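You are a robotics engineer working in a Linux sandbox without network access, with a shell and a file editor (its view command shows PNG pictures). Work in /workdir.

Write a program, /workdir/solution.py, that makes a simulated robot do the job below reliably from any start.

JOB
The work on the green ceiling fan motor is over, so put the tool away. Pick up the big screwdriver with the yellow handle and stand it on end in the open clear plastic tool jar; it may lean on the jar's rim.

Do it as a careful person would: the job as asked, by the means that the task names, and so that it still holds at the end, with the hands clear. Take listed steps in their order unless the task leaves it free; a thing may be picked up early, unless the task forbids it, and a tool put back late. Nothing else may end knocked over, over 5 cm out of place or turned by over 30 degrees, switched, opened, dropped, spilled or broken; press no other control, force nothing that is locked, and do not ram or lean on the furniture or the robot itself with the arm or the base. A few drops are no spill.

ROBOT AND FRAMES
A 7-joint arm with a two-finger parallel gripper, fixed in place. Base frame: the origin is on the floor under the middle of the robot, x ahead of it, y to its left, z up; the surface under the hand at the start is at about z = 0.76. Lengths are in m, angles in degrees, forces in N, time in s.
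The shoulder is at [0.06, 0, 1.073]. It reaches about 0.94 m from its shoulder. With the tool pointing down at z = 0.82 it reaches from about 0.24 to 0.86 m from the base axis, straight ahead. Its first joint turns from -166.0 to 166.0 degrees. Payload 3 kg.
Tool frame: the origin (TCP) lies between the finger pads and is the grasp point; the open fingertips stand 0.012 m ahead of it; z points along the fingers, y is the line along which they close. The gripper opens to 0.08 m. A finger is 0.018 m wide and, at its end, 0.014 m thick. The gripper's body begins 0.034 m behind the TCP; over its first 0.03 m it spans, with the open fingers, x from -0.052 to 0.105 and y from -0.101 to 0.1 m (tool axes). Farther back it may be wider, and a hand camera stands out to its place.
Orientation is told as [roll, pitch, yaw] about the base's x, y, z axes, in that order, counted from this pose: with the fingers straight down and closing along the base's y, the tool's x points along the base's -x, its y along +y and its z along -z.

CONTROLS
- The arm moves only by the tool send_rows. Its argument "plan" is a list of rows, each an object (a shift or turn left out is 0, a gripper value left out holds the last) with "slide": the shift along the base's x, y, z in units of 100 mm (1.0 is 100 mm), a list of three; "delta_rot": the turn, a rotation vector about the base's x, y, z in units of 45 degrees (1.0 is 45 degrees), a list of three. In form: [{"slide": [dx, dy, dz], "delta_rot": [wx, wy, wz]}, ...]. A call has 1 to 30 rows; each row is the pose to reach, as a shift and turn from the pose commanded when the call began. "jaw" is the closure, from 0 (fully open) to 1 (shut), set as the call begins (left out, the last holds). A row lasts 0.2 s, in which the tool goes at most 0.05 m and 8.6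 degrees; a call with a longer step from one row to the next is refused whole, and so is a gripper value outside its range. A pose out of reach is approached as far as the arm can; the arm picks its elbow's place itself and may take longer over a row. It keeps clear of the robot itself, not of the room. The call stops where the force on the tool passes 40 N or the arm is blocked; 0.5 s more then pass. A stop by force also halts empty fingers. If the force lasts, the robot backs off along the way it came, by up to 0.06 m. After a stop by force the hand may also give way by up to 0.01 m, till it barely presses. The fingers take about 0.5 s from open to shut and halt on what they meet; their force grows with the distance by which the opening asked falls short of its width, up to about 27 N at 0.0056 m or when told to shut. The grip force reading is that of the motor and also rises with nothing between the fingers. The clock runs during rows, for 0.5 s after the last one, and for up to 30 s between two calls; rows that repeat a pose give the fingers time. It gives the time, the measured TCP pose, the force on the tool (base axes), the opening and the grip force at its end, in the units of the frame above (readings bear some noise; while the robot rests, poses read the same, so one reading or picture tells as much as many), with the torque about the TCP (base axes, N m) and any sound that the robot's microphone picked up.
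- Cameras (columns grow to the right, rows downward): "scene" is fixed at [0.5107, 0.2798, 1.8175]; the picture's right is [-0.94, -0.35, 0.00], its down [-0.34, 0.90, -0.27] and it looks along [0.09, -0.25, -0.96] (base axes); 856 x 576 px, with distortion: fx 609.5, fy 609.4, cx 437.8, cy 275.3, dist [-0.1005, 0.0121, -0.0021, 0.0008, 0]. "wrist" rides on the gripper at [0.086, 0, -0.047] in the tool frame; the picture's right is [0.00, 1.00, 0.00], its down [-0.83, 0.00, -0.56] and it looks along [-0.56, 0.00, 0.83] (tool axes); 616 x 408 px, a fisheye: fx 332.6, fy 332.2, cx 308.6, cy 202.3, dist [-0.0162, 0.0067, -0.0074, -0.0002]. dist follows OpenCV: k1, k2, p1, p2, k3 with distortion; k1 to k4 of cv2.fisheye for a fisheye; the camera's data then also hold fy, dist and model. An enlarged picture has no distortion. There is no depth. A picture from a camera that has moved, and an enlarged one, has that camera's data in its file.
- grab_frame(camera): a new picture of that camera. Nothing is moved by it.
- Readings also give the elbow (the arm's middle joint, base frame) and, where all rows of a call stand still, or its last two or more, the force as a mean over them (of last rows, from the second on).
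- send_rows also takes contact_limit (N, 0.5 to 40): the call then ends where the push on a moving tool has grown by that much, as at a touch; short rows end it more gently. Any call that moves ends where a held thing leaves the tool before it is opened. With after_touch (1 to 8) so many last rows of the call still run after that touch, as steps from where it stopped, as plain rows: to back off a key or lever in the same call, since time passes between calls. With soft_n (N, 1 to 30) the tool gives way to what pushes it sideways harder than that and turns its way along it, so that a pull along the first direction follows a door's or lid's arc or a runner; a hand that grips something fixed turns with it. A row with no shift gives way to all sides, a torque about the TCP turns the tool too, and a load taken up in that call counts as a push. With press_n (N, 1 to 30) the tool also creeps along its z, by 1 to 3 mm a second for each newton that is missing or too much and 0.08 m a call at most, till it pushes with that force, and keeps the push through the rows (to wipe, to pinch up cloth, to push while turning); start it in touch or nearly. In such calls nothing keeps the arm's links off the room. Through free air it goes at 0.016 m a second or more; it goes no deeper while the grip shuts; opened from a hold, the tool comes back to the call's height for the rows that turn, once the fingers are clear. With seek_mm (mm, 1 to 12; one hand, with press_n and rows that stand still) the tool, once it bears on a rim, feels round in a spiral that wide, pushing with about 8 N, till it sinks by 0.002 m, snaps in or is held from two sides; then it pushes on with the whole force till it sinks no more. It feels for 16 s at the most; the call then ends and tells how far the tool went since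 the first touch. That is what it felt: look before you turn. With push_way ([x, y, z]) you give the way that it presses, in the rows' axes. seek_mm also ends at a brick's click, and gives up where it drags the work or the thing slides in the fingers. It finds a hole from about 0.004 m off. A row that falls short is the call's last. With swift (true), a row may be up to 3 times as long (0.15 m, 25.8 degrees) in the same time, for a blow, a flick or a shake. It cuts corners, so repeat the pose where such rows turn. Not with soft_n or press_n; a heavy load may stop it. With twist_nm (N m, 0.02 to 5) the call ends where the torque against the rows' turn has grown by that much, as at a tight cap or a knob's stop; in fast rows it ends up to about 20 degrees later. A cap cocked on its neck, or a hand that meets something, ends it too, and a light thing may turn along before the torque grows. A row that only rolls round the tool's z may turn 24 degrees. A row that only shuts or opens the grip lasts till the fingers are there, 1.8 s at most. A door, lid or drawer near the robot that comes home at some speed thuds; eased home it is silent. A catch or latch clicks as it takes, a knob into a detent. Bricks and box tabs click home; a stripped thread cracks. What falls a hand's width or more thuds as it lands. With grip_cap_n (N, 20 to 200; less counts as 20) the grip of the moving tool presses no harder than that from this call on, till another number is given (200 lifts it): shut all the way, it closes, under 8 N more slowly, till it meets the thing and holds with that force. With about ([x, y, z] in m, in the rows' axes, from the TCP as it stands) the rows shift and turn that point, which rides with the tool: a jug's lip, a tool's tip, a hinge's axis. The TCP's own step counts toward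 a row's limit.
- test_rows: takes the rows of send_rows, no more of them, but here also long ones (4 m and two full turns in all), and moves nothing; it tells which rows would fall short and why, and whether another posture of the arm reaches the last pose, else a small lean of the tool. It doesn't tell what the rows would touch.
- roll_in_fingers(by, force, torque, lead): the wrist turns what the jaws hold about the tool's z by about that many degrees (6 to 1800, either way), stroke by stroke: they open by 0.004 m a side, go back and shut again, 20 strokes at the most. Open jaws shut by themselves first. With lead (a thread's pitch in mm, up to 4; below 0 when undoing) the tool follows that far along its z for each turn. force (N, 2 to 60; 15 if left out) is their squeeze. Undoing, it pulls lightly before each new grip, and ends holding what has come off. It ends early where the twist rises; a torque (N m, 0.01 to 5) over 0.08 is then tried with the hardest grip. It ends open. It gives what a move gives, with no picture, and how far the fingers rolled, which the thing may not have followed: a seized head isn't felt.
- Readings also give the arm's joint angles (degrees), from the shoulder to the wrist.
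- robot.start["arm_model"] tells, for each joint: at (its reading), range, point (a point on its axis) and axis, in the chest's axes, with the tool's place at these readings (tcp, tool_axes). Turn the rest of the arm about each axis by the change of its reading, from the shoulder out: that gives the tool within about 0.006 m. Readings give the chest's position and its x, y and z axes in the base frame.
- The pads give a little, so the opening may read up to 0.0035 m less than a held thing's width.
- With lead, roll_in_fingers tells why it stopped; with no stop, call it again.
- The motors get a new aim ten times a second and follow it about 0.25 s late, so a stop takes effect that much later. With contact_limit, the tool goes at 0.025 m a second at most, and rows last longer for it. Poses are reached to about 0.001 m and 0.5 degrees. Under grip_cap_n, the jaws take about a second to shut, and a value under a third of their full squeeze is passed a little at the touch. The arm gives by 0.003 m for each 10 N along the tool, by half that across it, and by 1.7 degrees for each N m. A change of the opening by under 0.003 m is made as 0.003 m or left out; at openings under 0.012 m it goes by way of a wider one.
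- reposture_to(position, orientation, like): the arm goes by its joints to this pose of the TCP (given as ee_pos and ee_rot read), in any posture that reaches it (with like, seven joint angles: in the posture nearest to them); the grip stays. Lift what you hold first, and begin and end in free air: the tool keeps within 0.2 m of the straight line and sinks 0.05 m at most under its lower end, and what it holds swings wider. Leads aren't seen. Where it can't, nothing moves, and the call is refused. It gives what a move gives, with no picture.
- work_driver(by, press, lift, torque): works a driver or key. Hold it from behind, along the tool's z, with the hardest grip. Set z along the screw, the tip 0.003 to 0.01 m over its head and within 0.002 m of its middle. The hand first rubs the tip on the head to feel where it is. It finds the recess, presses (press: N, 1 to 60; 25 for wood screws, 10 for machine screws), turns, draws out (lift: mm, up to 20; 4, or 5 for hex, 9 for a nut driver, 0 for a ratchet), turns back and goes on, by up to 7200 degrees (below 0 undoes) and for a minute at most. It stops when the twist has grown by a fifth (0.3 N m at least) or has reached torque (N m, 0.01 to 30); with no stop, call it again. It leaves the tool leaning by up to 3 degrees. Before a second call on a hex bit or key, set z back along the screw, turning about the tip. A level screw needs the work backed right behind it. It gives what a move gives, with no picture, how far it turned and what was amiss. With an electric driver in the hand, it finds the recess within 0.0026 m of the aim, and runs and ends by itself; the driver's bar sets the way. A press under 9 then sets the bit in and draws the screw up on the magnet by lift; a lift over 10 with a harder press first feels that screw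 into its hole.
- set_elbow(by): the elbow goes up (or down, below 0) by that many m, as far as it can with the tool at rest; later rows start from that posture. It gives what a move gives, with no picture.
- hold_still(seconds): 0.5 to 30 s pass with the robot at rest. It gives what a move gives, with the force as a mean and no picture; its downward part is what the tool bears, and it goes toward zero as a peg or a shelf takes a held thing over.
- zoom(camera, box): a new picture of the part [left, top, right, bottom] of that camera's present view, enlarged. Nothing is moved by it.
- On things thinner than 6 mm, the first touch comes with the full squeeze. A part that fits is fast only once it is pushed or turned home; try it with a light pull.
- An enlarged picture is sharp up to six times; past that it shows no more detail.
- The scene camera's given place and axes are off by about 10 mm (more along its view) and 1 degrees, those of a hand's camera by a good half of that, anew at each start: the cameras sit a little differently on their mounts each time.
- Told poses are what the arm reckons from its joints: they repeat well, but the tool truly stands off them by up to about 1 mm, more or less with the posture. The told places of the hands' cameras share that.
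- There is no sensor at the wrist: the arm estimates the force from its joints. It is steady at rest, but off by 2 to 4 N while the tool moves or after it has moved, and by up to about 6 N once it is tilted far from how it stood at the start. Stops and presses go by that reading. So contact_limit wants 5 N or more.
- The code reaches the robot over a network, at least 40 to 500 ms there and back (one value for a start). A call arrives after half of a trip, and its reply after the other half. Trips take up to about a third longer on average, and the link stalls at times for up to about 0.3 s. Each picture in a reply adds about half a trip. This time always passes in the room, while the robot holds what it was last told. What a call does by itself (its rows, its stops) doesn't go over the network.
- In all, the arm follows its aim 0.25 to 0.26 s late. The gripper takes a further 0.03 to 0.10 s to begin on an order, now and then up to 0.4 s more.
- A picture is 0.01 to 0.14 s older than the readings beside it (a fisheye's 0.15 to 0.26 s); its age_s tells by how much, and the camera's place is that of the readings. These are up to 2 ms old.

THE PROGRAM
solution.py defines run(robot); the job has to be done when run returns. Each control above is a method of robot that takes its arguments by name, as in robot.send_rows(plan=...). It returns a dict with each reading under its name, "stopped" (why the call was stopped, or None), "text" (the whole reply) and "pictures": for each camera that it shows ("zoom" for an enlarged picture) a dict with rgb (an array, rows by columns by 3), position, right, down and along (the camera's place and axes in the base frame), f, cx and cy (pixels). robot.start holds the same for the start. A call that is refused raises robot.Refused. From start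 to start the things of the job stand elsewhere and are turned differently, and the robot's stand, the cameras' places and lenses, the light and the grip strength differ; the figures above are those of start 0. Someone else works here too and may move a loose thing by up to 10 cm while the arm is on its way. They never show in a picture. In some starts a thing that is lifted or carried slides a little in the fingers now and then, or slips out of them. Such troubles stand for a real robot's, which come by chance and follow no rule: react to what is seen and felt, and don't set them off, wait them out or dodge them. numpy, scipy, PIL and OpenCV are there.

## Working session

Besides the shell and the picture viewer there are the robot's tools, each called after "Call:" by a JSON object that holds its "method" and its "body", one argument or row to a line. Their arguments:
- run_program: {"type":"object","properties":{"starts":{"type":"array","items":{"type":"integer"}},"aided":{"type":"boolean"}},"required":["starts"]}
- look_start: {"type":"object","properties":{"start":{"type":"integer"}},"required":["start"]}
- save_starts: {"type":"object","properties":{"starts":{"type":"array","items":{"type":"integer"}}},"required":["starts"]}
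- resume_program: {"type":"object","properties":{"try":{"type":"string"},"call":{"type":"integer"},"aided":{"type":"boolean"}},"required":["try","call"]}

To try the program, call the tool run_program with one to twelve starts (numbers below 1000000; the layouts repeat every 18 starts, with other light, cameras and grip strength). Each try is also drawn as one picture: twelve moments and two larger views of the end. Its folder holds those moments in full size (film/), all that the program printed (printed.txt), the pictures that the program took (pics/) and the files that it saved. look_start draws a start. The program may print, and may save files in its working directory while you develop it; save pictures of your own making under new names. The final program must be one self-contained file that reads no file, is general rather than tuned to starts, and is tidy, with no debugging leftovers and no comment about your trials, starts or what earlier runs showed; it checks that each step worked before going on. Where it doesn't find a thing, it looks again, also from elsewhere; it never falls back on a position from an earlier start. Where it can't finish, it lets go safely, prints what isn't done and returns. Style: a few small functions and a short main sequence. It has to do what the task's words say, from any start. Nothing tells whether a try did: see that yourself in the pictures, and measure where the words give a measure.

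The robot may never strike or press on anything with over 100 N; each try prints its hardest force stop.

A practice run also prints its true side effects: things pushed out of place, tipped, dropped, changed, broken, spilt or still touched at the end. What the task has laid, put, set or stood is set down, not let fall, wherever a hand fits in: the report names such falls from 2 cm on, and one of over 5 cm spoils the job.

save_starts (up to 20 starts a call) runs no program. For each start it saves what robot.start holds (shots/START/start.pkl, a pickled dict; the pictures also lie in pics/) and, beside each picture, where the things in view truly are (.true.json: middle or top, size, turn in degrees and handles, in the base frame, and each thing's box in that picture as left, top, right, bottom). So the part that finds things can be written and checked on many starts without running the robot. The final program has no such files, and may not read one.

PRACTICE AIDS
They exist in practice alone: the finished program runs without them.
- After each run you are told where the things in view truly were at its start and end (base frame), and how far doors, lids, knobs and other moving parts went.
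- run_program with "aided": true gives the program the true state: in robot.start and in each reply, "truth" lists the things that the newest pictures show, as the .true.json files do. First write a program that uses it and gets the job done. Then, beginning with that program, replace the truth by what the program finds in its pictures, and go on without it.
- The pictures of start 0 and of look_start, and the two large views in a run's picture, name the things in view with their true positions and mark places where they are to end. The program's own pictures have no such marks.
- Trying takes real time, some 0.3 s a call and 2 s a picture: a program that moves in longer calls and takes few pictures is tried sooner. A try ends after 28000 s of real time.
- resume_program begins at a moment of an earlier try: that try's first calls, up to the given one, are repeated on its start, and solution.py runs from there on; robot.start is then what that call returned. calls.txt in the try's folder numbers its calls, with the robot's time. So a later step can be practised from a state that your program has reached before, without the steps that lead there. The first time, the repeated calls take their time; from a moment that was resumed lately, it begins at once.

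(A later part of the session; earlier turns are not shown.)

View /workdir/runs/018_start128/film.png

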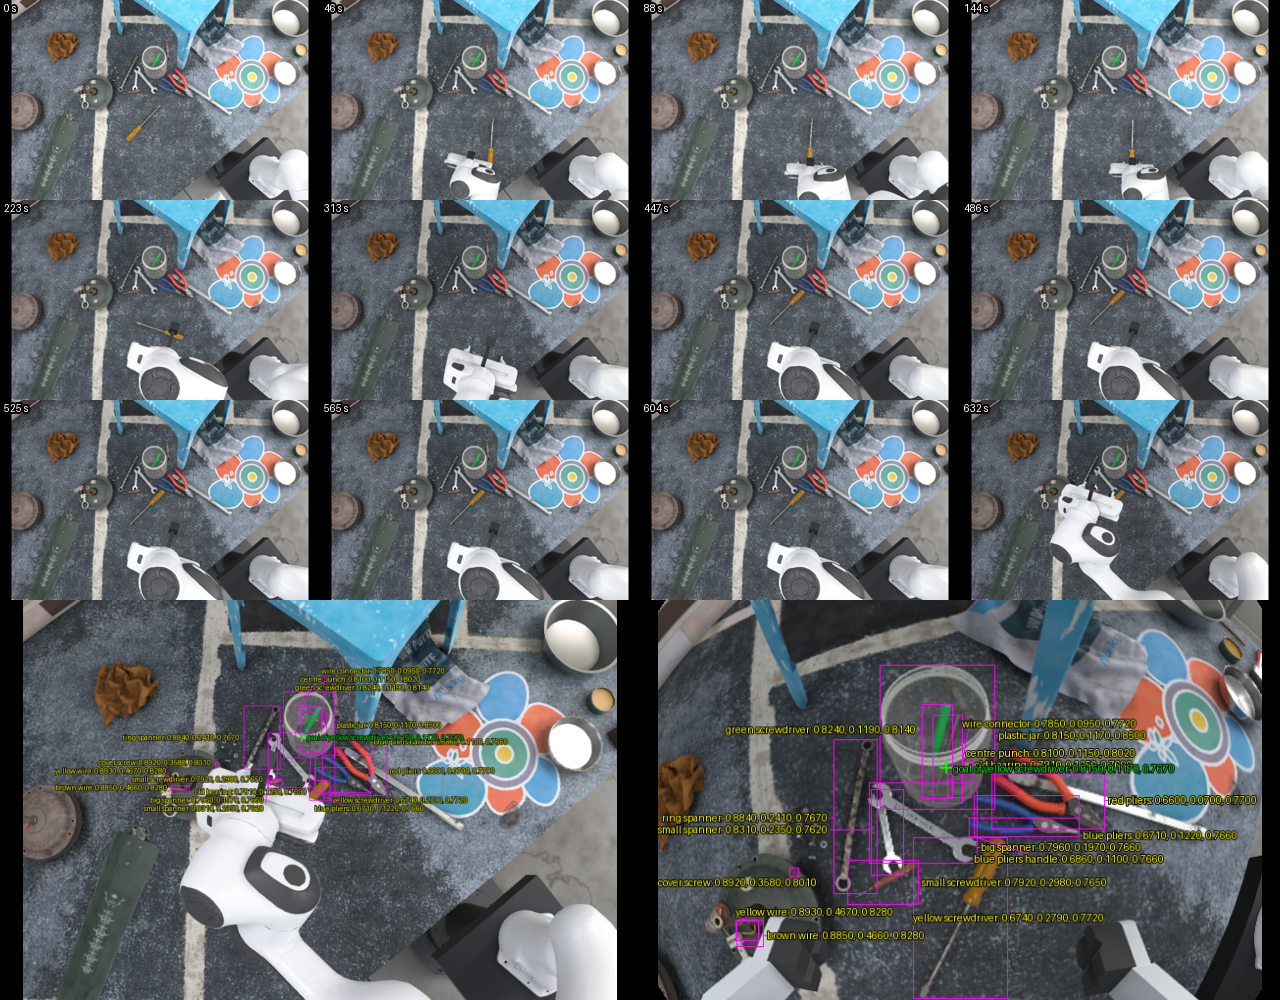

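```bash
cd /workdir && cat dev/work.py && cat dev/strip.py && cat dev/sum.sh
```

```text
"""Stand the yellow screwdriver, tip down, in the clear plastic jar.

The hand takes the handle from above near its butt, swings level so that the screwdriver hangs
upright, and lowers it from the side of the jar until the tip rests on a free part of the floor.
"""
import cv2
import numpy as np
from scipy.optimize import least_squares, minimize
from scipy.spatial.transform import Rotation

UP = np.array([0.0, 0.0, 1.0])
SHOULDER = np.array([0.06, 0.0, 0.0])
LEVEL_TOOL = np.array([[0.0, 0, 1], [0, -1, 0], [1, 0, 0]])
TABLE = 0.76
TRAVEL_HEIGHT = TABLE + 0.25
CARRY_GAP = 0.05

LENGTH = 0.245
HANDLE_RADIUS = 0.0124
# The handle's radius (second row) along its length, from the butt on (first row).
PROFILE = np.array([[0, 0.006, 0.011, 0.070, 0.078, 0.083, 0.090, 0.096, 0.100],
                    [0.0075, 0.0115, 0.0125, 0.0121, 0.0088, 0.0098, 0.0122, 0.0115, 0.007]])

JAR_FLOOR = TABLE + 0.004
RIM = TABLE + 0.18
RIM_RADIUS = 0.052

# A grip is (distance from the butt, slant, roll of the hand). The slant is the angle by which the
# tip is turned from the tool's -x toward its z; at 180 the tip points to the camera's side.
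STANDING_GRIP = (0.027, 16, 0)
SHIFTING_GRIPS = [(from_butt, slant, roll) for from_butt in (0.058, 0.088) for roll in (0, 10, -10)
                  for slant in (180, 0, 196, -20)]
ATTEMPTS = 20


class Setback(Exception):
    """A step did not work out."""


LOG = open('log.txt', 'w'); np.set_printoptions(suppress=True, linewidth=200)  # DEV
def log(*a): print(*[np.round(x, 4) if isinstance(x, (np.ndarray, float)) else x for x in a], file=LOG, flush=True)  # DEV
def heading(degrees):
    return np.array([np.cos(np.radians(degrees)), np.sin(np.radians(degrees)), 0.0])


def bearing(point):
    return np.degrees(np.arctan2(point[1], point[0] - SHOULDER[0]))


def nearest_turn(angle, to):
    return to + (angle - to + 180) % 360 - 180


def at_height(point, z):
    return np.array([point[0], point[1], z])


def apart(one, other):
    return np.hypot(one[0] - other[0], one[1] - other[1])


# Arm. A pose is [x, y, z, azimuth, roll, dip]: the fingers point to the azimuth, dip below the
# level (90 is straight down), and the hand is rolled about the level line along that azimuth.

def tool_axes(pose):
    return Rotation.from_euler("ZXY", pose[3:], degrees=True).as_matrix() @ LEVEL_TOOL


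def shifted(pose, by):
    return np.r_[pose[:3] + by, pose[3:]]


class Arm:
    def __init__(self, robot):
        self.robot = robot
        self.reading = robot.start
        self.pose = self.measured()
        self.held = None

    def measured(self):
        turn = Rotation.from_euler("xyz", self.reading["ee_rot"], degrees=True).as_matrix()
        turn = turn @ np.diag([-1.0, 1, -1]) @ LEVEL_TOOL.T
        pose = np.r_[self.reading["ee_pos"], Rotation.from_matrix(turn).as_euler("ZXY", degrees=True)]
        pose[3] = nearest_turn(pose[3], 180 + bearing(pose) - self.reading["joint angles"][6])
        return pose

    def rows(self, poses):
        plan, last = [], np.zeros(3)
        for pose in poses:
            turn = Rotation.from_matrix(tool_axes(pose) @ tool_axes(self.pose).T).as_rotvec(degrees=True)
            if np.linalg.norm(turn - last) > 180:
                turn *= 1 - 360 / np.linalg.norm(turn)
            last = turn
            plan.append({"slide": (10 * (pose[:3] - self.pose[:3])).tolist(), "delta_rot": (turn / 45).tolist()})
        return plan

    def path(self, goals, step, turn):
        poses = [self.pose]
        for goal in goals:
            way = goal - poses[-1]
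            count = max(np.linalg.norm(way[:3]) / step, np.linalg.norm(way[3:]) / turn)
            poses += list(np.linspace(poses[-1], goal, int(count) + 2)[1:])
        return poses[1:]

    def reaches(self, *goals):
        return "fall short" not in self.robot.test_rows(plan=self.rows(self.path(goals, 0.2, 45)))["text"]

    def go(self, *goals, step=0.035, **guard):
        """Move straight from goal to goal; returns why the arm stopped early, or None."""
        poses = self.path(goals, step, 6.5)
        for first in range(0, len(poses), 24):
            part = poses[first:first + 24]
            self.reading = self.robot.send_rows(plan=self.rows(part + part[-1:]), **guard)
            now = self.measured()
            short = np.linalg.norm(now[:3] - part[-1][:3]) > 0.006 or np.abs(now - part[-1]).max() > 3
            log('go', self.reading['time'], part[-1], (now-part[-1]), 'w', self.reading['width'], 'F', self.reading['contact_force'], 'q', self.reading['joint angles'], self.reading['stopped'])
            if self.reading["stopped"] or short:
                self.pose = now
                return self.reading["stopped"] or "out of reach"
            self.pose = part[-1]
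        return None

    def move(self, *goals, **options):
        why = self.go(*goals, **options)
        if why:
            raise Setback(f"a move was cut short ({why})")

    def rise(self):
        if self.pose[2] < TRAVEL_HEIGHT - 0.01:
            self.move(shifted(self.pose, (TRAVEL_HEIGHT - self.pose[2]) * UP))

    def jaws(self, width):
        self.reading = self.robot.send_rows(plan=[{}], jaw=1 - width / 0.08)
        log('jaws', self.reading['time'], width, self.reading['width'], self.reading['grasp_force'])

    def holds(self):
        return 0.012 < self.reading["width"] < 0.03 and self.reading["grasp_force"] > 5


# Cameras

def axes(pic):
    return np.array([pic["right"], pic["down"], pic["along"]], float)


def project(pic, points):
    x, y, z = np.moveaxis((points - pic["position"]) @ axes(pic).T, -1, 0)
    k = pic.get("dist")
    if pic.get("model") == "fisheye":
        r = np.hypot(x, y) + 1e-12
        t = np.arctan2(r, z)
        scale = t * np.polyval([*k[::-1], 1], t * t) / r
        u, v = x * scale, y * scale
    else:
        u, v = x / np.maximum(z, 1e-6), y / np.maximum(z, 1e-6)
        if k is not None:
            r2 = u * u + v * v
            radial = np.polyval([k[4], k[1], k[0], 1], np.minimum(r2, 2))
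            u, v = (u * radial + 2 * k[2] * u * v + k[3] * (r2 + 2 * u * u),
                    v * radial + 2 * k[3] * u * v + k[2] * (r2 + 2 * v * v))
    return np.stack([pic["cx"] + pic["f"] * u, pic["cy"] + pic.get("fy", pic["f"]) * v], -1)


def rays(pic, pixels):
    pixels = np.ascontiguousarray(pixels, float).reshape(-1, 1, 2)
    lens = np.array([[pic["f"], 0, pic["cx"]], [0, pic.get("fy", pic["f"]), pic["cy"]], [0, 0, 1]])
    model = cv2.fisheye if pic.get("model") == "fisheye" else cv2
    flat = model.undistortPoints(pixels, lens, np.array(pic.get("dist", np.zeros(4)), float))[:, 0]
    way = np.c_[flat, np.ones(len(flat))] @ axes(pic)
    return way / np.linalg.norm(way, axis=1, keepdims=True)


def on_level(pic, pixels, z):
    way = rays(pic, pixels)
    return pic["position"] + way * (z - pic["position"][2]) / way[:, 2:]


def plan_view(pic, centre, half, step, z):
    """The picture redrawn as a map of the level z, and the place of each of the map's cells."""
    ticks = np.arange(-half, half + step / 2, step)
    x, y = np.meshgrid(centre[0] + ticks, centre[1] + ticks)
    points = np.dstack([x, y, np.full_like(x, z)])
    return cv2.remap(pic["rgb"], np.float32(project(pic, points)), None, cv2.INTER_LINEAR), points


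def log_grey(rgb):
    return np.log(rgb.mean(axis=2, dtype=np.float32) + 10)


def blur(image, sigma):
    return cv2.GaussianBlur(np.float32(image), (0, 0), sigma)


def disc(width):
    return cv2.getStructuringElement(cv2.MORPH_ELLIPSE, (int(width) | 1,) * 2)


def ground_matches(one, other, step=0.002, reach=14):
    """Pairs of pixels that show the same patch of the table in both pictures."""
    centre = on_level(one, [one["cx"], one["cy"] - 60], TABLE)[0]
    (a, points), (b, _) = (plan_view(pic, centre, 0.36, step, TABLE) for pic in (one, other))
    seen = a.any(axis=2) & b.any(axis=2)
    a, b = (blur(log_grey(rgb), 1) - blur(log_grey(rgb), 5) for rgb in (a, b))
    peak = lambda low, top, high: (low - high) / (2 * (low - 2 * top + high) - 1e-9)
    pairs = []
    for row in range(2 * reach, len(a) - 2 * reach, 16):
        for col in range(2 * reach, len(a) - 2 * reach, 16):
            patch, window = (np.s_[row - n:row + n + 1, col - n:col + n + 1] for n in (reach, 2 * reach))
            if seen[patch].all():
                match = cv2.matchTemplate(b[window], a[patch], cv2.TM_CCOEFF_NORMED)
                _, best, _, (x, y) = cv2.minMaxLoc(match)
                if best > 0.55 and 0 < x < 2 * reach and 0 < y < 2 * reach:
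                    shift = [x - reach + peak(*match[y, x - 1:x + 2]), y - reach + peak(*match[y - 1:y + 2, x]), 0]
                    place = points[row, col]
                    pairs.append([project(one, place), project(other, place + step * np.array(shift))])
    return np.array(pairs)


class Eye:
    """The cameras. The hand camera's seat is corrected so that its views of the table agree."""

    def __init__(self, robot):
        self.robot = robot
        self.seat = np.zeros(6)
        self.views = [robot.start["pictures"]["wrist"]]
        self.matches = []
        self.between_fingers = project(self.views[0], np.array(robot.start["ee_pos"]))

    @staticmethod
    def reseated(pic, seat):
        right, down, along = Rotation.from_rotvec(seat[3:]).as_matrix() @ axes(pic)
        return {**pic, "position": pic["position"] + seat[:3] @ axes(pic), "right": right, "down": down, "along": along}

    def disagreement(self, seat):
        gaps = [project(self.reseated(other, seat), on_level(self.reseated(one, seat), pairs[:, 0], TABLE))
                - pairs[:, 1] for one, other, pairs in self.matches]
        return np.concatenate([np.arcsinh(gap.ravel() / 0.5) for gap in gaps] + [seat / np.repeat([0.001, 0.003], 3)])

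    def learn(self, pic):
        for view in self.views:
            pairs = ground_matches(self.reseated(pic, self.seat), self.reseated(view, self.seat))
            if len(pairs) >= 15:
                self.matches.append((pic, view, pairs))
        self.views.append(pic)
        self.seat = least_squares(self.disagreement, self.seat, x_scale=0.005).x
        log('seat', self.seat, [len(m[2]) for m in self.matches], np.median(abs(self.disagreement(self.seat))))

    def look(self, learn=False):
        pic = self.robot.grab_frame(camera="wrist")["pictures"]["wrist"]
        if learn and len(self.views) < 6:
            self.learn(pic)
        return self.reseated(pic, self.seat)

    def close_up(self, pixel, half):
        pixel = np.clip(pixel, half, np.array(self.views[0]["rgb"].shape[1::-1]) - half)
        box = [int(v) for v in (*(pixel - half), *(pixel + half))]
        return self.reseated(self.robot.zoom(camera="wrist", box=box)["pictures"]["zoom"], self.seat)

    def overview(self):
        return self.robot.grab_frame(camera="scene")["pictures"]["scene"]


# Finding the screwdriver

def yellow(rgb):
    hsv = cv2.cvtColor(cv2.GaussianBlur(rgb, (0, 0), 0.6), cv2.COLOR_RGB2HSV)
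    return cv2.morphologyEx(cv2.inRange(hsv, (12, 110, 40), (33, 255, 255)), cv2.MORPH_CLOSE, np.ones((3, 3), np.uint8))


def yellow_outlines(pic):
    mask = yellow(pic["rgb"])
    outlines = [c[:, 0] for c in cv2.findContours(mask, cv2.RETR_EXTERNAL, cv2.CHAIN_APPROX_NONE)[0]]
    inner = [c[((c > 1) & (c < np.array(mask.shape[::-1]) - 2)).all(axis=1)] for c in outlines]
    return [c[::1 + len(c) // 150].copy() for c in inner if len(c) > 40]


def outline_misfit(pic, sight, butt, axis):
    """By how many mm each line of sight passes outside a handle at this place."""
    offset = pic["position"] - butt
    slant = sight @ axis
    depth = (slant * (offset @ axis) - sight @ offset) / np.maximum(1 - slant ** 2, 1e-3)
    nearest = np.clip(offset @ axis + depth * slant, 0, PROFILE[0, -1])
    depth = nearest * slant - sight @ offset
    points = offset + (depth[:, None] + np.linspace(-0.04, 0.04, 81))[..., None] * sight[:, None]
    along = points @ axis
    across = np.linalg.norm(points - along[..., None] * axis, axis=2)
    beyond = np.maximum(-along, along - PROFILE[0, -1])
    return 1000 * np.maximum(across - np.interp(along, *PROFILE), beyond).min(axis=1)


def shaft_contrast(pic, butt, yaw):
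    """How clearly a thin bar runs on from the handle."""
    along, across = np.meshgrid(np.linspace(0.11, 0.21, 50), [-0.008, 0, 0.008])
    grey, best = log_grey(pic["rgb"]), 0
    for way in yaw + np.linspace(-3, 3, 13):
        points = butt + along[..., None] * heading(way) + across[..., None] * heading(way + 90) - 0.002 * UP
        left, middle, right = cv2.remap(grey, np.float32(project(pic, points)), None, cv2.INTER_LINEAR)
        best = max(best, np.median(middle - np.maximum(left, right)), np.median(np.minimum(left, right) - middle))
    return best


def lying_screwdriver(pic):
    """The butt's place and the heading from butt to tip, or None."""
    z, found = TABLE + HANDLE_RADIUS, []
    for outline in yellow_outlines(pic):
        sight = rays(pic, outline)
        if sight[:, 2].max() > -0.25:
            continue
        middle, sides, angle = cv2.minAreaRect(np.float32(1000 * on_level(pic, outline, z)[:, :2]))
        if not (80 < max(sides) < 140 and 15 < min(sides) < 45):
            continue
        misfit = lambda v: outline_misfit(pic, sight, at_height(v, z), heading(v[2])) - np.clip(v[3], -2, 2)
        for yaw in angle + 90 * (sides[1] > sides[0]) + np.array([0, 180]):
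            guess = [*(np.array(middle) / 1000 - 0.05 * heading(yaw)[:2]), yaw, 0.1]
            fit = least_squares(misfit, guess, loss="soft_l1", f_scale=0.7, x_scale="jac", max_nfev=40)
            error, butt = np.abs(fit.fun).mean(), at_height(fit.x, z)
            log('lying?', error, shaft_contrast(pic, butt, fit.x[2]), fit.x)
            if error < 1.6:
                found.append((error - 2 * shaft_contrast(pic, butt, fit.x[2]), butt, fit.x[2]))
    return min(found, key=lambda f: f[0])[1:] if found else None


def held_axis(slant):
    return np.array([-np.cos(np.radians(slant)), 0, np.sin(np.radians(slant))])


def handle_evidence(rgb):
    """From 1 where a pixel is as warm as the handle to -1 where it is grey; glints count little."""
    warmth = blur(np.log((rgb[..., 0] + 20.0) / (rgb[..., 2] + 20.0)), 1.5)
    evidence = np.clip((warmth - np.median(warmth[warmth <= max(0.3, warmth.min())]) - 0.18) / 0.1, -1, 1)
    return np.float32(evidence * np.where(rgb.min(axis=2) > 235, 0.2, 1))


def held_handle(pic, pose):
    """How the handle sits in the fingers: the butt's place in the tool frame and the slant, or None."""
    evidence, turn = handle_evidence(pic["rgb"]), tool_axes(pose)
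    rings = np.array([[along, *(r * heading(a)[:2])] for along, r in PROFILE.T for a in range(0, 360, 10)])

    def cover(v):
        points = v[:3] / 1000 + rings @ [held_axis(v[3]), [0, 1, 0], held_axis(v[3] + 90)]
        hull = cv2.convexHull(np.int32(16 * project(pic, pose[:3] + points @ turn.T).clip(-2000, 2000)))
< truncated lines 343-348 >
...5, 4), "xatol": 0.05, "fatol": 5})

    best = min(map(fit, (10, 17, 24, 38)), key=lambda f: f.fun)
    log('held', best.x, 'from butt', -best.x[:3] @ held_axis(best.x[3]), 'fill', -best.fun / max(cover(best.x).sum(), 1))
    fits = -best.fun > 0.75 * cover(best.x).sum() and abs(best.x[1]) < 8
    return (best.x[:3] / 1000, best.x[3]) if fits else None


# Finding the jar

def ring_kernel(r, radius):
    ring, inside, outside = (np.exp(-((r - k * radius) / 0.002) ** 2) for k in (1, 0.7, 1.25))
    return ring / ring.sum() - 0.5 * inside / inside.sum() - 0.5 * outside / outside.sum()


def find_mouth(pic, centre, half, step):
    """The best place for the jar's bright, colourless neck ring, and how well it shows there."""
    ridges = 0
    for z in (RIM - 0.014, RIM - 0.007, RIM):
        rgb, points = plan_view(pic, centre, half + 0.07, step, z)
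        bright = cv2.morphologyEx(blur(log_grey(rgb), 0.8), cv2.MORPH_TOPHAT, disc(0.026 / step))
        ridges = ridges + np.minimum(bright / 0.5, 1) / 3
    r = np.hypot(*np.mgrid[-0.07:0.0701:step, -0.07:0.0701:step])
    score = np.max([cv2.filter2D(ridges, -1, ring_kernel(r, RIM_RADIUS + d)) for d in (-0.002, 0, 0.002)], axis=0)
    coloured = np.ptp(rgb, axis=2) > 0.3 * rgb.max(axis=2)
    score -= 0.5 * cv2.filter2D(np.float32(coloured), -1, (r < 0.06) / (r < 0.06).sum())
    score[np.abs(points - at_height(centre, RIM)).max(axis=2) > half] = -1
    best = np.unravel_index(score.argmax(), score.shape)
    log('mouth', points[best], score[best])
    return points[best], score[best]


def free_spot(pic, jar, step=0.0005):
    """The emptiest place on the jar's floor, from the jar's middle."""
    rgb, points = plan_view(pic, jar, 0.07, step, JAR_FLOOR + 0.004)
    offsets = points - at_height(jar, JAR_FLOOR + 0.004)
    radius = np.linalg.norm(offsets, axis=2)
    floor = radius < RIM_RADIUS - 0.002
    shades = blur(np.log(rgb + 10.0), 1)
    edges = np.linalg.norm(np.gradient(shades, axis=(0, 1)), axis=0).max(axis=2)
    tint = shades - shades.mean(axis=2, keepdims=True)
    odd = np.linalg.norm(tint - np.median(tint[floor], axis=0), axis=2)
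    marks = np.clip(np.maximum(edges / np.median(edges[floor]) / 2, odd / 0.04) - 1, 0, 1) * floor
    things = cv2.morphologyEx(np.minimum(2 * blur(marks, 1.5), 1), cv2.MORPH_CLOSE, disc(0.01 / step))
    clutter = np.where(radius < 0.038, blur(things, 0.007 / step), np.inf)
    return offsets[np.unravel_index(clutter.argmin(), clutter.shape)]


def stands_in_jar(pic, jar, step=0.001):
    """Whether the handle shows over the rim, as wide as it must look at that height."""
    rgb, _ = plan_view(pic, jar, 0.085, step, RIM + 0.03)
    radius = step * cv2.distanceTransform(np.pad(yellow(rgb), 1), cv2.DIST_L2, 5).max()
    log('standing?', radius)
    return radius > 0.85 * HANDLE_RADIUS


# Poses

def open_place(jar):
    """The open part of the table before the jar, where the hand and the screwdriver turn freely."""
    return SHOULDER + 0.57 * heading(bearing(jar) + 27)


def facing(jar, distance, z, dip):
    """A pose that faces the jar from its left, the side on which the wrist lets the hand lie level."""
    azimuth = 360 + bearing(jar) - 64
    return np.r_[at_height(jar, z) - distance * heading(azimuth), azimuth, 0, dip]


def lookout(jar, dip):
    return np.r_[at_height(open_place(jar), TABLE + 0.42) - 0.06 * heading(bearing(jar)), facing(jar, 0, 0, dip)[3:]]


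def grip_pose(butt, yaw, grip):
    from_butt, slant, roll = grip
    point = butt + from_butt * heading(yaw) + (0.003 + 0.0005 * abs(roll)) * UP
    return np.r_[point, nearest_turn(yaw + 180 * (slant < 90), bearing(point) + 225), roll, (slant + 90) % 180]


def above(pose):
    return np.r_[at_height(pose, TRAVEL_HEIGHT), pose[3:5], min(pose[5], 88)]


def clear_of_jar(pose, jar):
    """Whether the body of the hand, pointing down, passes beside the jar."""
    ahead, aside = (abs((jar - pose[:3] - 0.025 * heading(pose[3])) @ heading(pose[3] + a)) for a in (0, 90))
    return np.hypot(max(ahead - 0.095, 0), max(aside - 0.1, 0)) > RIM_RADIUS + 0.016


def ends(held, turn):
    """The butt and the tip, from the TCP in the base's axes, with the hand turned so."""
    butt, slant = held
    return np.array([butt, butt + LENGTH * held_axis(slant)]) @ tool_axes(np.r_[0, 0, 0, turn]).T


def hovering_pose(held, place, turn, gap):
    """The pose that holds the screwdriver's middle over a place, a gap above the table."""
    butt, tip = ends(held, turn)
    return np.r_[at_height(place - (butt + tip) / 2, TABLE + gap - min(butt[2] - HANDLE_RADIUS, tip[2])), turn]


def standing_pose(held, jar, tip, over):
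    """The pose that puts the tip at a point, with the screwdriver leaning to pass through another."""
    azimuth = facing(jar, 0, 0, 0)[3]
    back = (over - tip) / np.linalg.norm(over - tip)
    roll = -np.degrees(np.arctan2(back @ heading(azimuth + 90), back[2]))
    turn = [azimuth, roll, held[1] + np.degrees(np.arcsin(back @ heading(azimuth)))]
    return np.r_[tip - ends(held, turn)[1], turn]


# Looking

def look_around(arm):
    """Yields where the arm stands, then at each of several places high over the table."""
    yield
    for way in (bearing(arm.pose), 30, 0, 55, -30):
        arm.move(np.r_[SHOULDER + 0.48 * heading(way) + (TABLE + 0.5) * UP, 300 + way, 0, 60])
        yield


def spot_jar(arm, eye):
    for _ in look_around(arm):
        for look in (eye.overview, eye.look):
            jar, score = find_mouth(look(), SHOULDER + 0.7 * heading(0), 0.5, step=0.002)
            if score > 0.38:
                return jar
    raise Setback("the jar was not found")


def see_jar(pic, jar):
    jar, score = find_mouth(pic, jar, 0.13, step=0.001)
    if score < 0.3:
        raise Setback("the jar is not where it was seen")
    return jar


def face_jar(arm, eye):
    """Bring the camera before the jar; returns its mouth's middle and whether the screwdriver is in it."""
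    jar = spot_jar(arm, eye)
    arm.move(lookout(jar, 60), facing(jar, 0.2, RIM + 0.18, 40))
    pic = eye.look(learn=True)
    jar = see_jar(pic, jar)
    return jar, stands_in_jar(pic, jar)


def look_into_jar(arm, eye, jar):
    """Returns the mouth's middle as seen from straight above, and a free spot on the floor."""
    arm.move(facing(jar, 0.09, RIM + 0.1, 40))
    arm.move(facing(jar, 0.045, RIM + 0.1, 40), contact_limit=8)
    pic = eye.look(learn=True)
    seen = see_jar(pic, jar)
    if apart(seen, jar) > 0.025:
        raise Setback("the jar has been moved")
    spot = free_spot(eye.close_up(project(pic, at_height(seen, JAR_FLOOR)), 70), seen)
    log('spot', spot)
    arm.move(facing(seen, 0.2, RIM + 0.16, 40), lookout(seen, 85))
    return seen, spot


def check_jar(eye, jar, partly_hidden=False):
    seen, score = find_mouth(eye.look(), jar, 0.13, step=0.001)
    log('jar moved', seen - jar, score)
    if apart(seen, jar) > 0.015 and (score > 0.42 or not partly_hidden):
        raise Setback("the jar has been moved")


# Handling the screwdriver

def find_screwdriver(arm, eye):
    for _ in look_around(arm):
        lying = lying_screwdriver(eye.look()) or lying_screwdriver(eye.overview())
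        if lying:
            return lying
    raise Setback("the screwdriver was not found")


def choose_grip(arm, lying, jar):
    """The grip for standing the screwdriver up if it can be had, else one for laying it handier."""
    for grip in [STANDING_GRIP] + SHIFTING_GRIPS:
        pose = grip_pose(*lying, grip)
        within_wrist_range = 55 < pose[3] - bearing(pose) < 378
        if within_wrist_range and clear_of_jar(pose, jar) and arm.reaches(above(pose), pose):
            log('grip', grip, pose)
            return grip
    raise Setback("the screwdriver is out of reach")


def home_in(arm, eye, aim, grip):
    """Go toward a grip pose in two stages, correcting it from new pictures; None if they disagree."""
    for high, slack in ((True, 0.025), (False, 0.008)):
        arm.move(above(aim) if high else shifted(aim, 0.08 * UP))
        lying = lying_screwdriver(eye.look(learn=high))
        if not lying:
            return None
        before, aim = aim, grip_pose(*lying, grip)
        if apart(aim, before) > slack or abs(aim[3] - before[3]) > 8:
            return None
    return aim


def close_in(arm, eye, jar):
    """Bring the open fingers round the handle; returns the grip."""
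    for _ in range(4):
        lying = find_screwdriver(arm, eye)
        grip = choose_grip(arm, lying, jar)
        aim = home_in(arm, eye, grip_pose(*lying, grip), grip)
        if aim is not None:
            arm.jaws(0.05)
            arm.move(shifted(aim, 0.045 * UP))
            if arm.go(aim, step=0.005, contact_limit=8) and arm.pose[2] > aim[2] + 0.004:
                raise Setback("the hand met something over the handle")
            return grip
        arm.rise()
    raise Setback("the screwdriver does not lie still")


def check_hold(arm, eye):
    """Measure how the screwdriver sits in the fingers now; it must still be fit for standing up."""
    held = held_handle(eye.close_up(eye.between_fingers, 80), arm.measured()) if arm.holds() else None
    if not held:
        raise Setback("the handle is not between the fingers")
    arm.held = butt, slant = held
    if not (0.014 < -butt @ held_axis(slant) < 0.038 and 7 < slant < 27):
        raise Setback("the screwdriver has slid in the fingers")
    return held


def carry(arm, jar, azimuth, dip):
    """Take the screwdriver to the open part of the table and turn it there, keeping it low."""
    hover = lambda turn, gap=CARRY_GAP: hovering_pose(arm.held, open_place(jar), turn, gap)
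    start, goal = arm.pose[3:], np.array([azimuth, 0, dip])
    by_jar = apart(arm.pose[:3] + ends(arm.held, start).mean(axis=0), jar) < 0.25
    z = max(arm.pose[2], hover(start, RIM + 0.025 - TABLE if by_jar else CARRY_GAP)[2])
    start = start + [np.clip(azimuth - start[0], -25, 25), 0, 0]
    across = [np.r_[pose[:2], z, pose[3:]] for pose in (arm.pose, hover(start))]
    count = int(np.linalg.norm(goal - start) / 24) + 2
    arm.move(*across, *map(hover, np.linspace(start, goal, count)), step=0.025)


def set_down(arm):
    """Lower the screwdriver until it rests, and let go."""
    arm.go(np.r_[arm.pose[:2], hovering_pose(arm.held, arm.pose[:3], arm.pose[3:], -0.003)[2:]], contact_limit=6)
    arm.jaws(0.05)


def lay_handy(arm, jar):
    """Lay the screwdriver on the open table, turned out of the wrist's blind angle."""
    slant = arm.held[1]
    ahead = arm.pose[3] - bearing(open_place(jar))
    if slant > 90:
        ahead = nearest_turn(ahead + 180, 225)
    carry(arm, jar, arm.pose[3] + np.clip(ahead, 120, 320) - ahead, min((slant + 90) % 180, 112))
    set_down(arm)
    arm.rise()
    arm.jaws(0.08)


def pick_up(arm, eye, jar):
    for _ in range(3):
        from_butt, slant, _ = grip = close_in(arm, eye, jar)
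        arm.jaws(0)
        if not arm.holds():
            raise Setback("the fingers missed the handle")
        arm.held = -from_butt * held_axis(slant), slant
        if grip == STANDING_GRIP:
            check_hold(arm, eye)
            return
        lay_handy(arm, jar)
    raise Setback("there is no fit grip on the screwdriver")


def hold_over_jar(arm, eye, jar, spot):
    azimuth = facing(jar, 0, 0, 0)[3]
    carry(arm, jar, azimuth, arm.pose[5])
    carry(arm, jar, azimuth, arm.held[1])
    entry = jar + 0.025 * UP + 0.3 * spot
    over = standing_pose(check_hold(arm, eye), jar, entry, entry + UP)
    arm.move(shifted(over, -0.28 * heading(azimuth)), shifted(over, -0.17 * heading(azimuth)))
    check_jar(eye, jar)
    arm.move(standing_pose(check_hold(arm, eye), jar, entry, entry + UP), step=0.025)


def stand_in_jar(arm, eye, jar, spot):
    """Lower the tip onto the spot, lean the handle toward the far side of the rim, and let go."""
    floor = at_height(jar + spot, JAR_FLOOR)
    for tip, over in ((jar + 0.5 * spot - 0.07 * UP, jar + 0.15 * UP), (floor + 0.03 * UP, jar - 0.2 * spot)):
        arm.move(standing_pose(check_hold(arm, eye), jar, tip, over), contact_limit=7)
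    check_jar(eye, jar, partly_hidden=True)
    rest = standing_pose(check_hold(arm, eye), jar, floor, jar - 0.4 * spot)
    arm.move(shifted(rest, 0.013 * UP), contact_limit=7)
    arm.go(shifted(rest, -0.01 * UP), step=0.001, contact_limit=5)
    log('touch', arm.pose[2] - rest[2])
    for width in (0.03, 0.042, 0.056, 0.08):
        arm.jaws(width)


def free_hand(arm, jar):
    """Bring the hand back into the open, empty; a screwdriver still in it is laid on the table."""
    if arm.holds() and arm.pose[2] > TABLE + 0.03:
        lay_handy(arm, jar)
    elif arm.pose[5] < 60 and apart(arm.pose, jar) < 0.12:
        arm.move(shifted(arm.pose, 0.02 * UP - 0.08 * heading(arm.pose[3])), step=0.01)
    elif arm.pose[2] < TABLE + 0.1:
        arm.jaws(0.05)
    arm.rise()
    arm.jaws(0.08)
    arm.move(lookout(jar, 60))


def run(robot):
    arm, eye = Arm(robot), Eye(robot)
    jar = None
    for attempt in range(ATTEMPTS + 1):
        try:
            if jar is not None:
                free_hand(arm, jar)
            jar, done = face_jar(arm, eye)
            if done:
                print("The screwdriver stands in the jar.")
                return
            if attempt < ATTEMPTS:
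                jar, spot = look_into_jar(arm, eye, jar)
                pick_up(arm, eye, jar)
                hold_over_jar(arm, eye, jar, spot)
                stand_in_jar(arm, eye, jar, spot)
        except (Setback, robot.Refused) as why:
            print("Setback:", why)
            log("SETBACK", arm.reading['time'], why)
    if arm.holds():
        set_down(arm)
        arm.go(shifted(arm.pose, 0.15 * UP))
    print("Not done: the screwdriver does not stand in the jar.")
import re
out=[l for l in open('/workdir/dev/work.py') if not l.rstrip().endswith('# DEV') and not re.match(r'\s*log\(',l)]
open('/workdir/solution.py','w').write(''.join(out))
#!/bin/bash
# usage: sum.sh RUNNO  -> compact summary
for d in /workdir/runs/$1_*; do python3 - $d <<'P'
import sys,re,numpy as np
d=sys.argv[1]; t=open(d+'/log.txt').read()
H=[(float(v.split()[3]),float(b),float(f)) for v,b,f in re.findall(r'held \[(.*?)\] from butt (\S+) fill (\S+)',t)]
print(d.split('/')[-1],'grips',re.findall(r'grip \((.*?)\)',t),'spot',[' '.join(x.split()[:2]) for x in re.findall(r'spot \[(.*?)\]',t)],'touch',re.findall(r'touch (\S+)',t),'stand',[x[:6] for x in re.findall(r'standing\? (\S+)',t)])
print('   slant',[round(h[0],1) for h in H],'butt',[round(h[1]) for h in H],'fill>=',round(min([h[2] for h in H]+[1]),2),'jar',[(round(1000*np.linalg.norm(np.array(v.split(),float))),s[:4]) for v,s in re.findall(r'jar moved \[(.*?)\] (\S+)',t)])
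L=t.split('\n'); g=0
for i,l in enumerate(L):
    m=re.match(r'jaws (\S+) 0 ',l)
    if m: g=float(m.group(1))
    if l.startswith('SETBACK'): print('   ',l[:110],'| since grip %.1f'%(float(l.split()[1])-g),'|',[x for x in L[:i] if x.startswith('go')][-1][:130])
P
done
```

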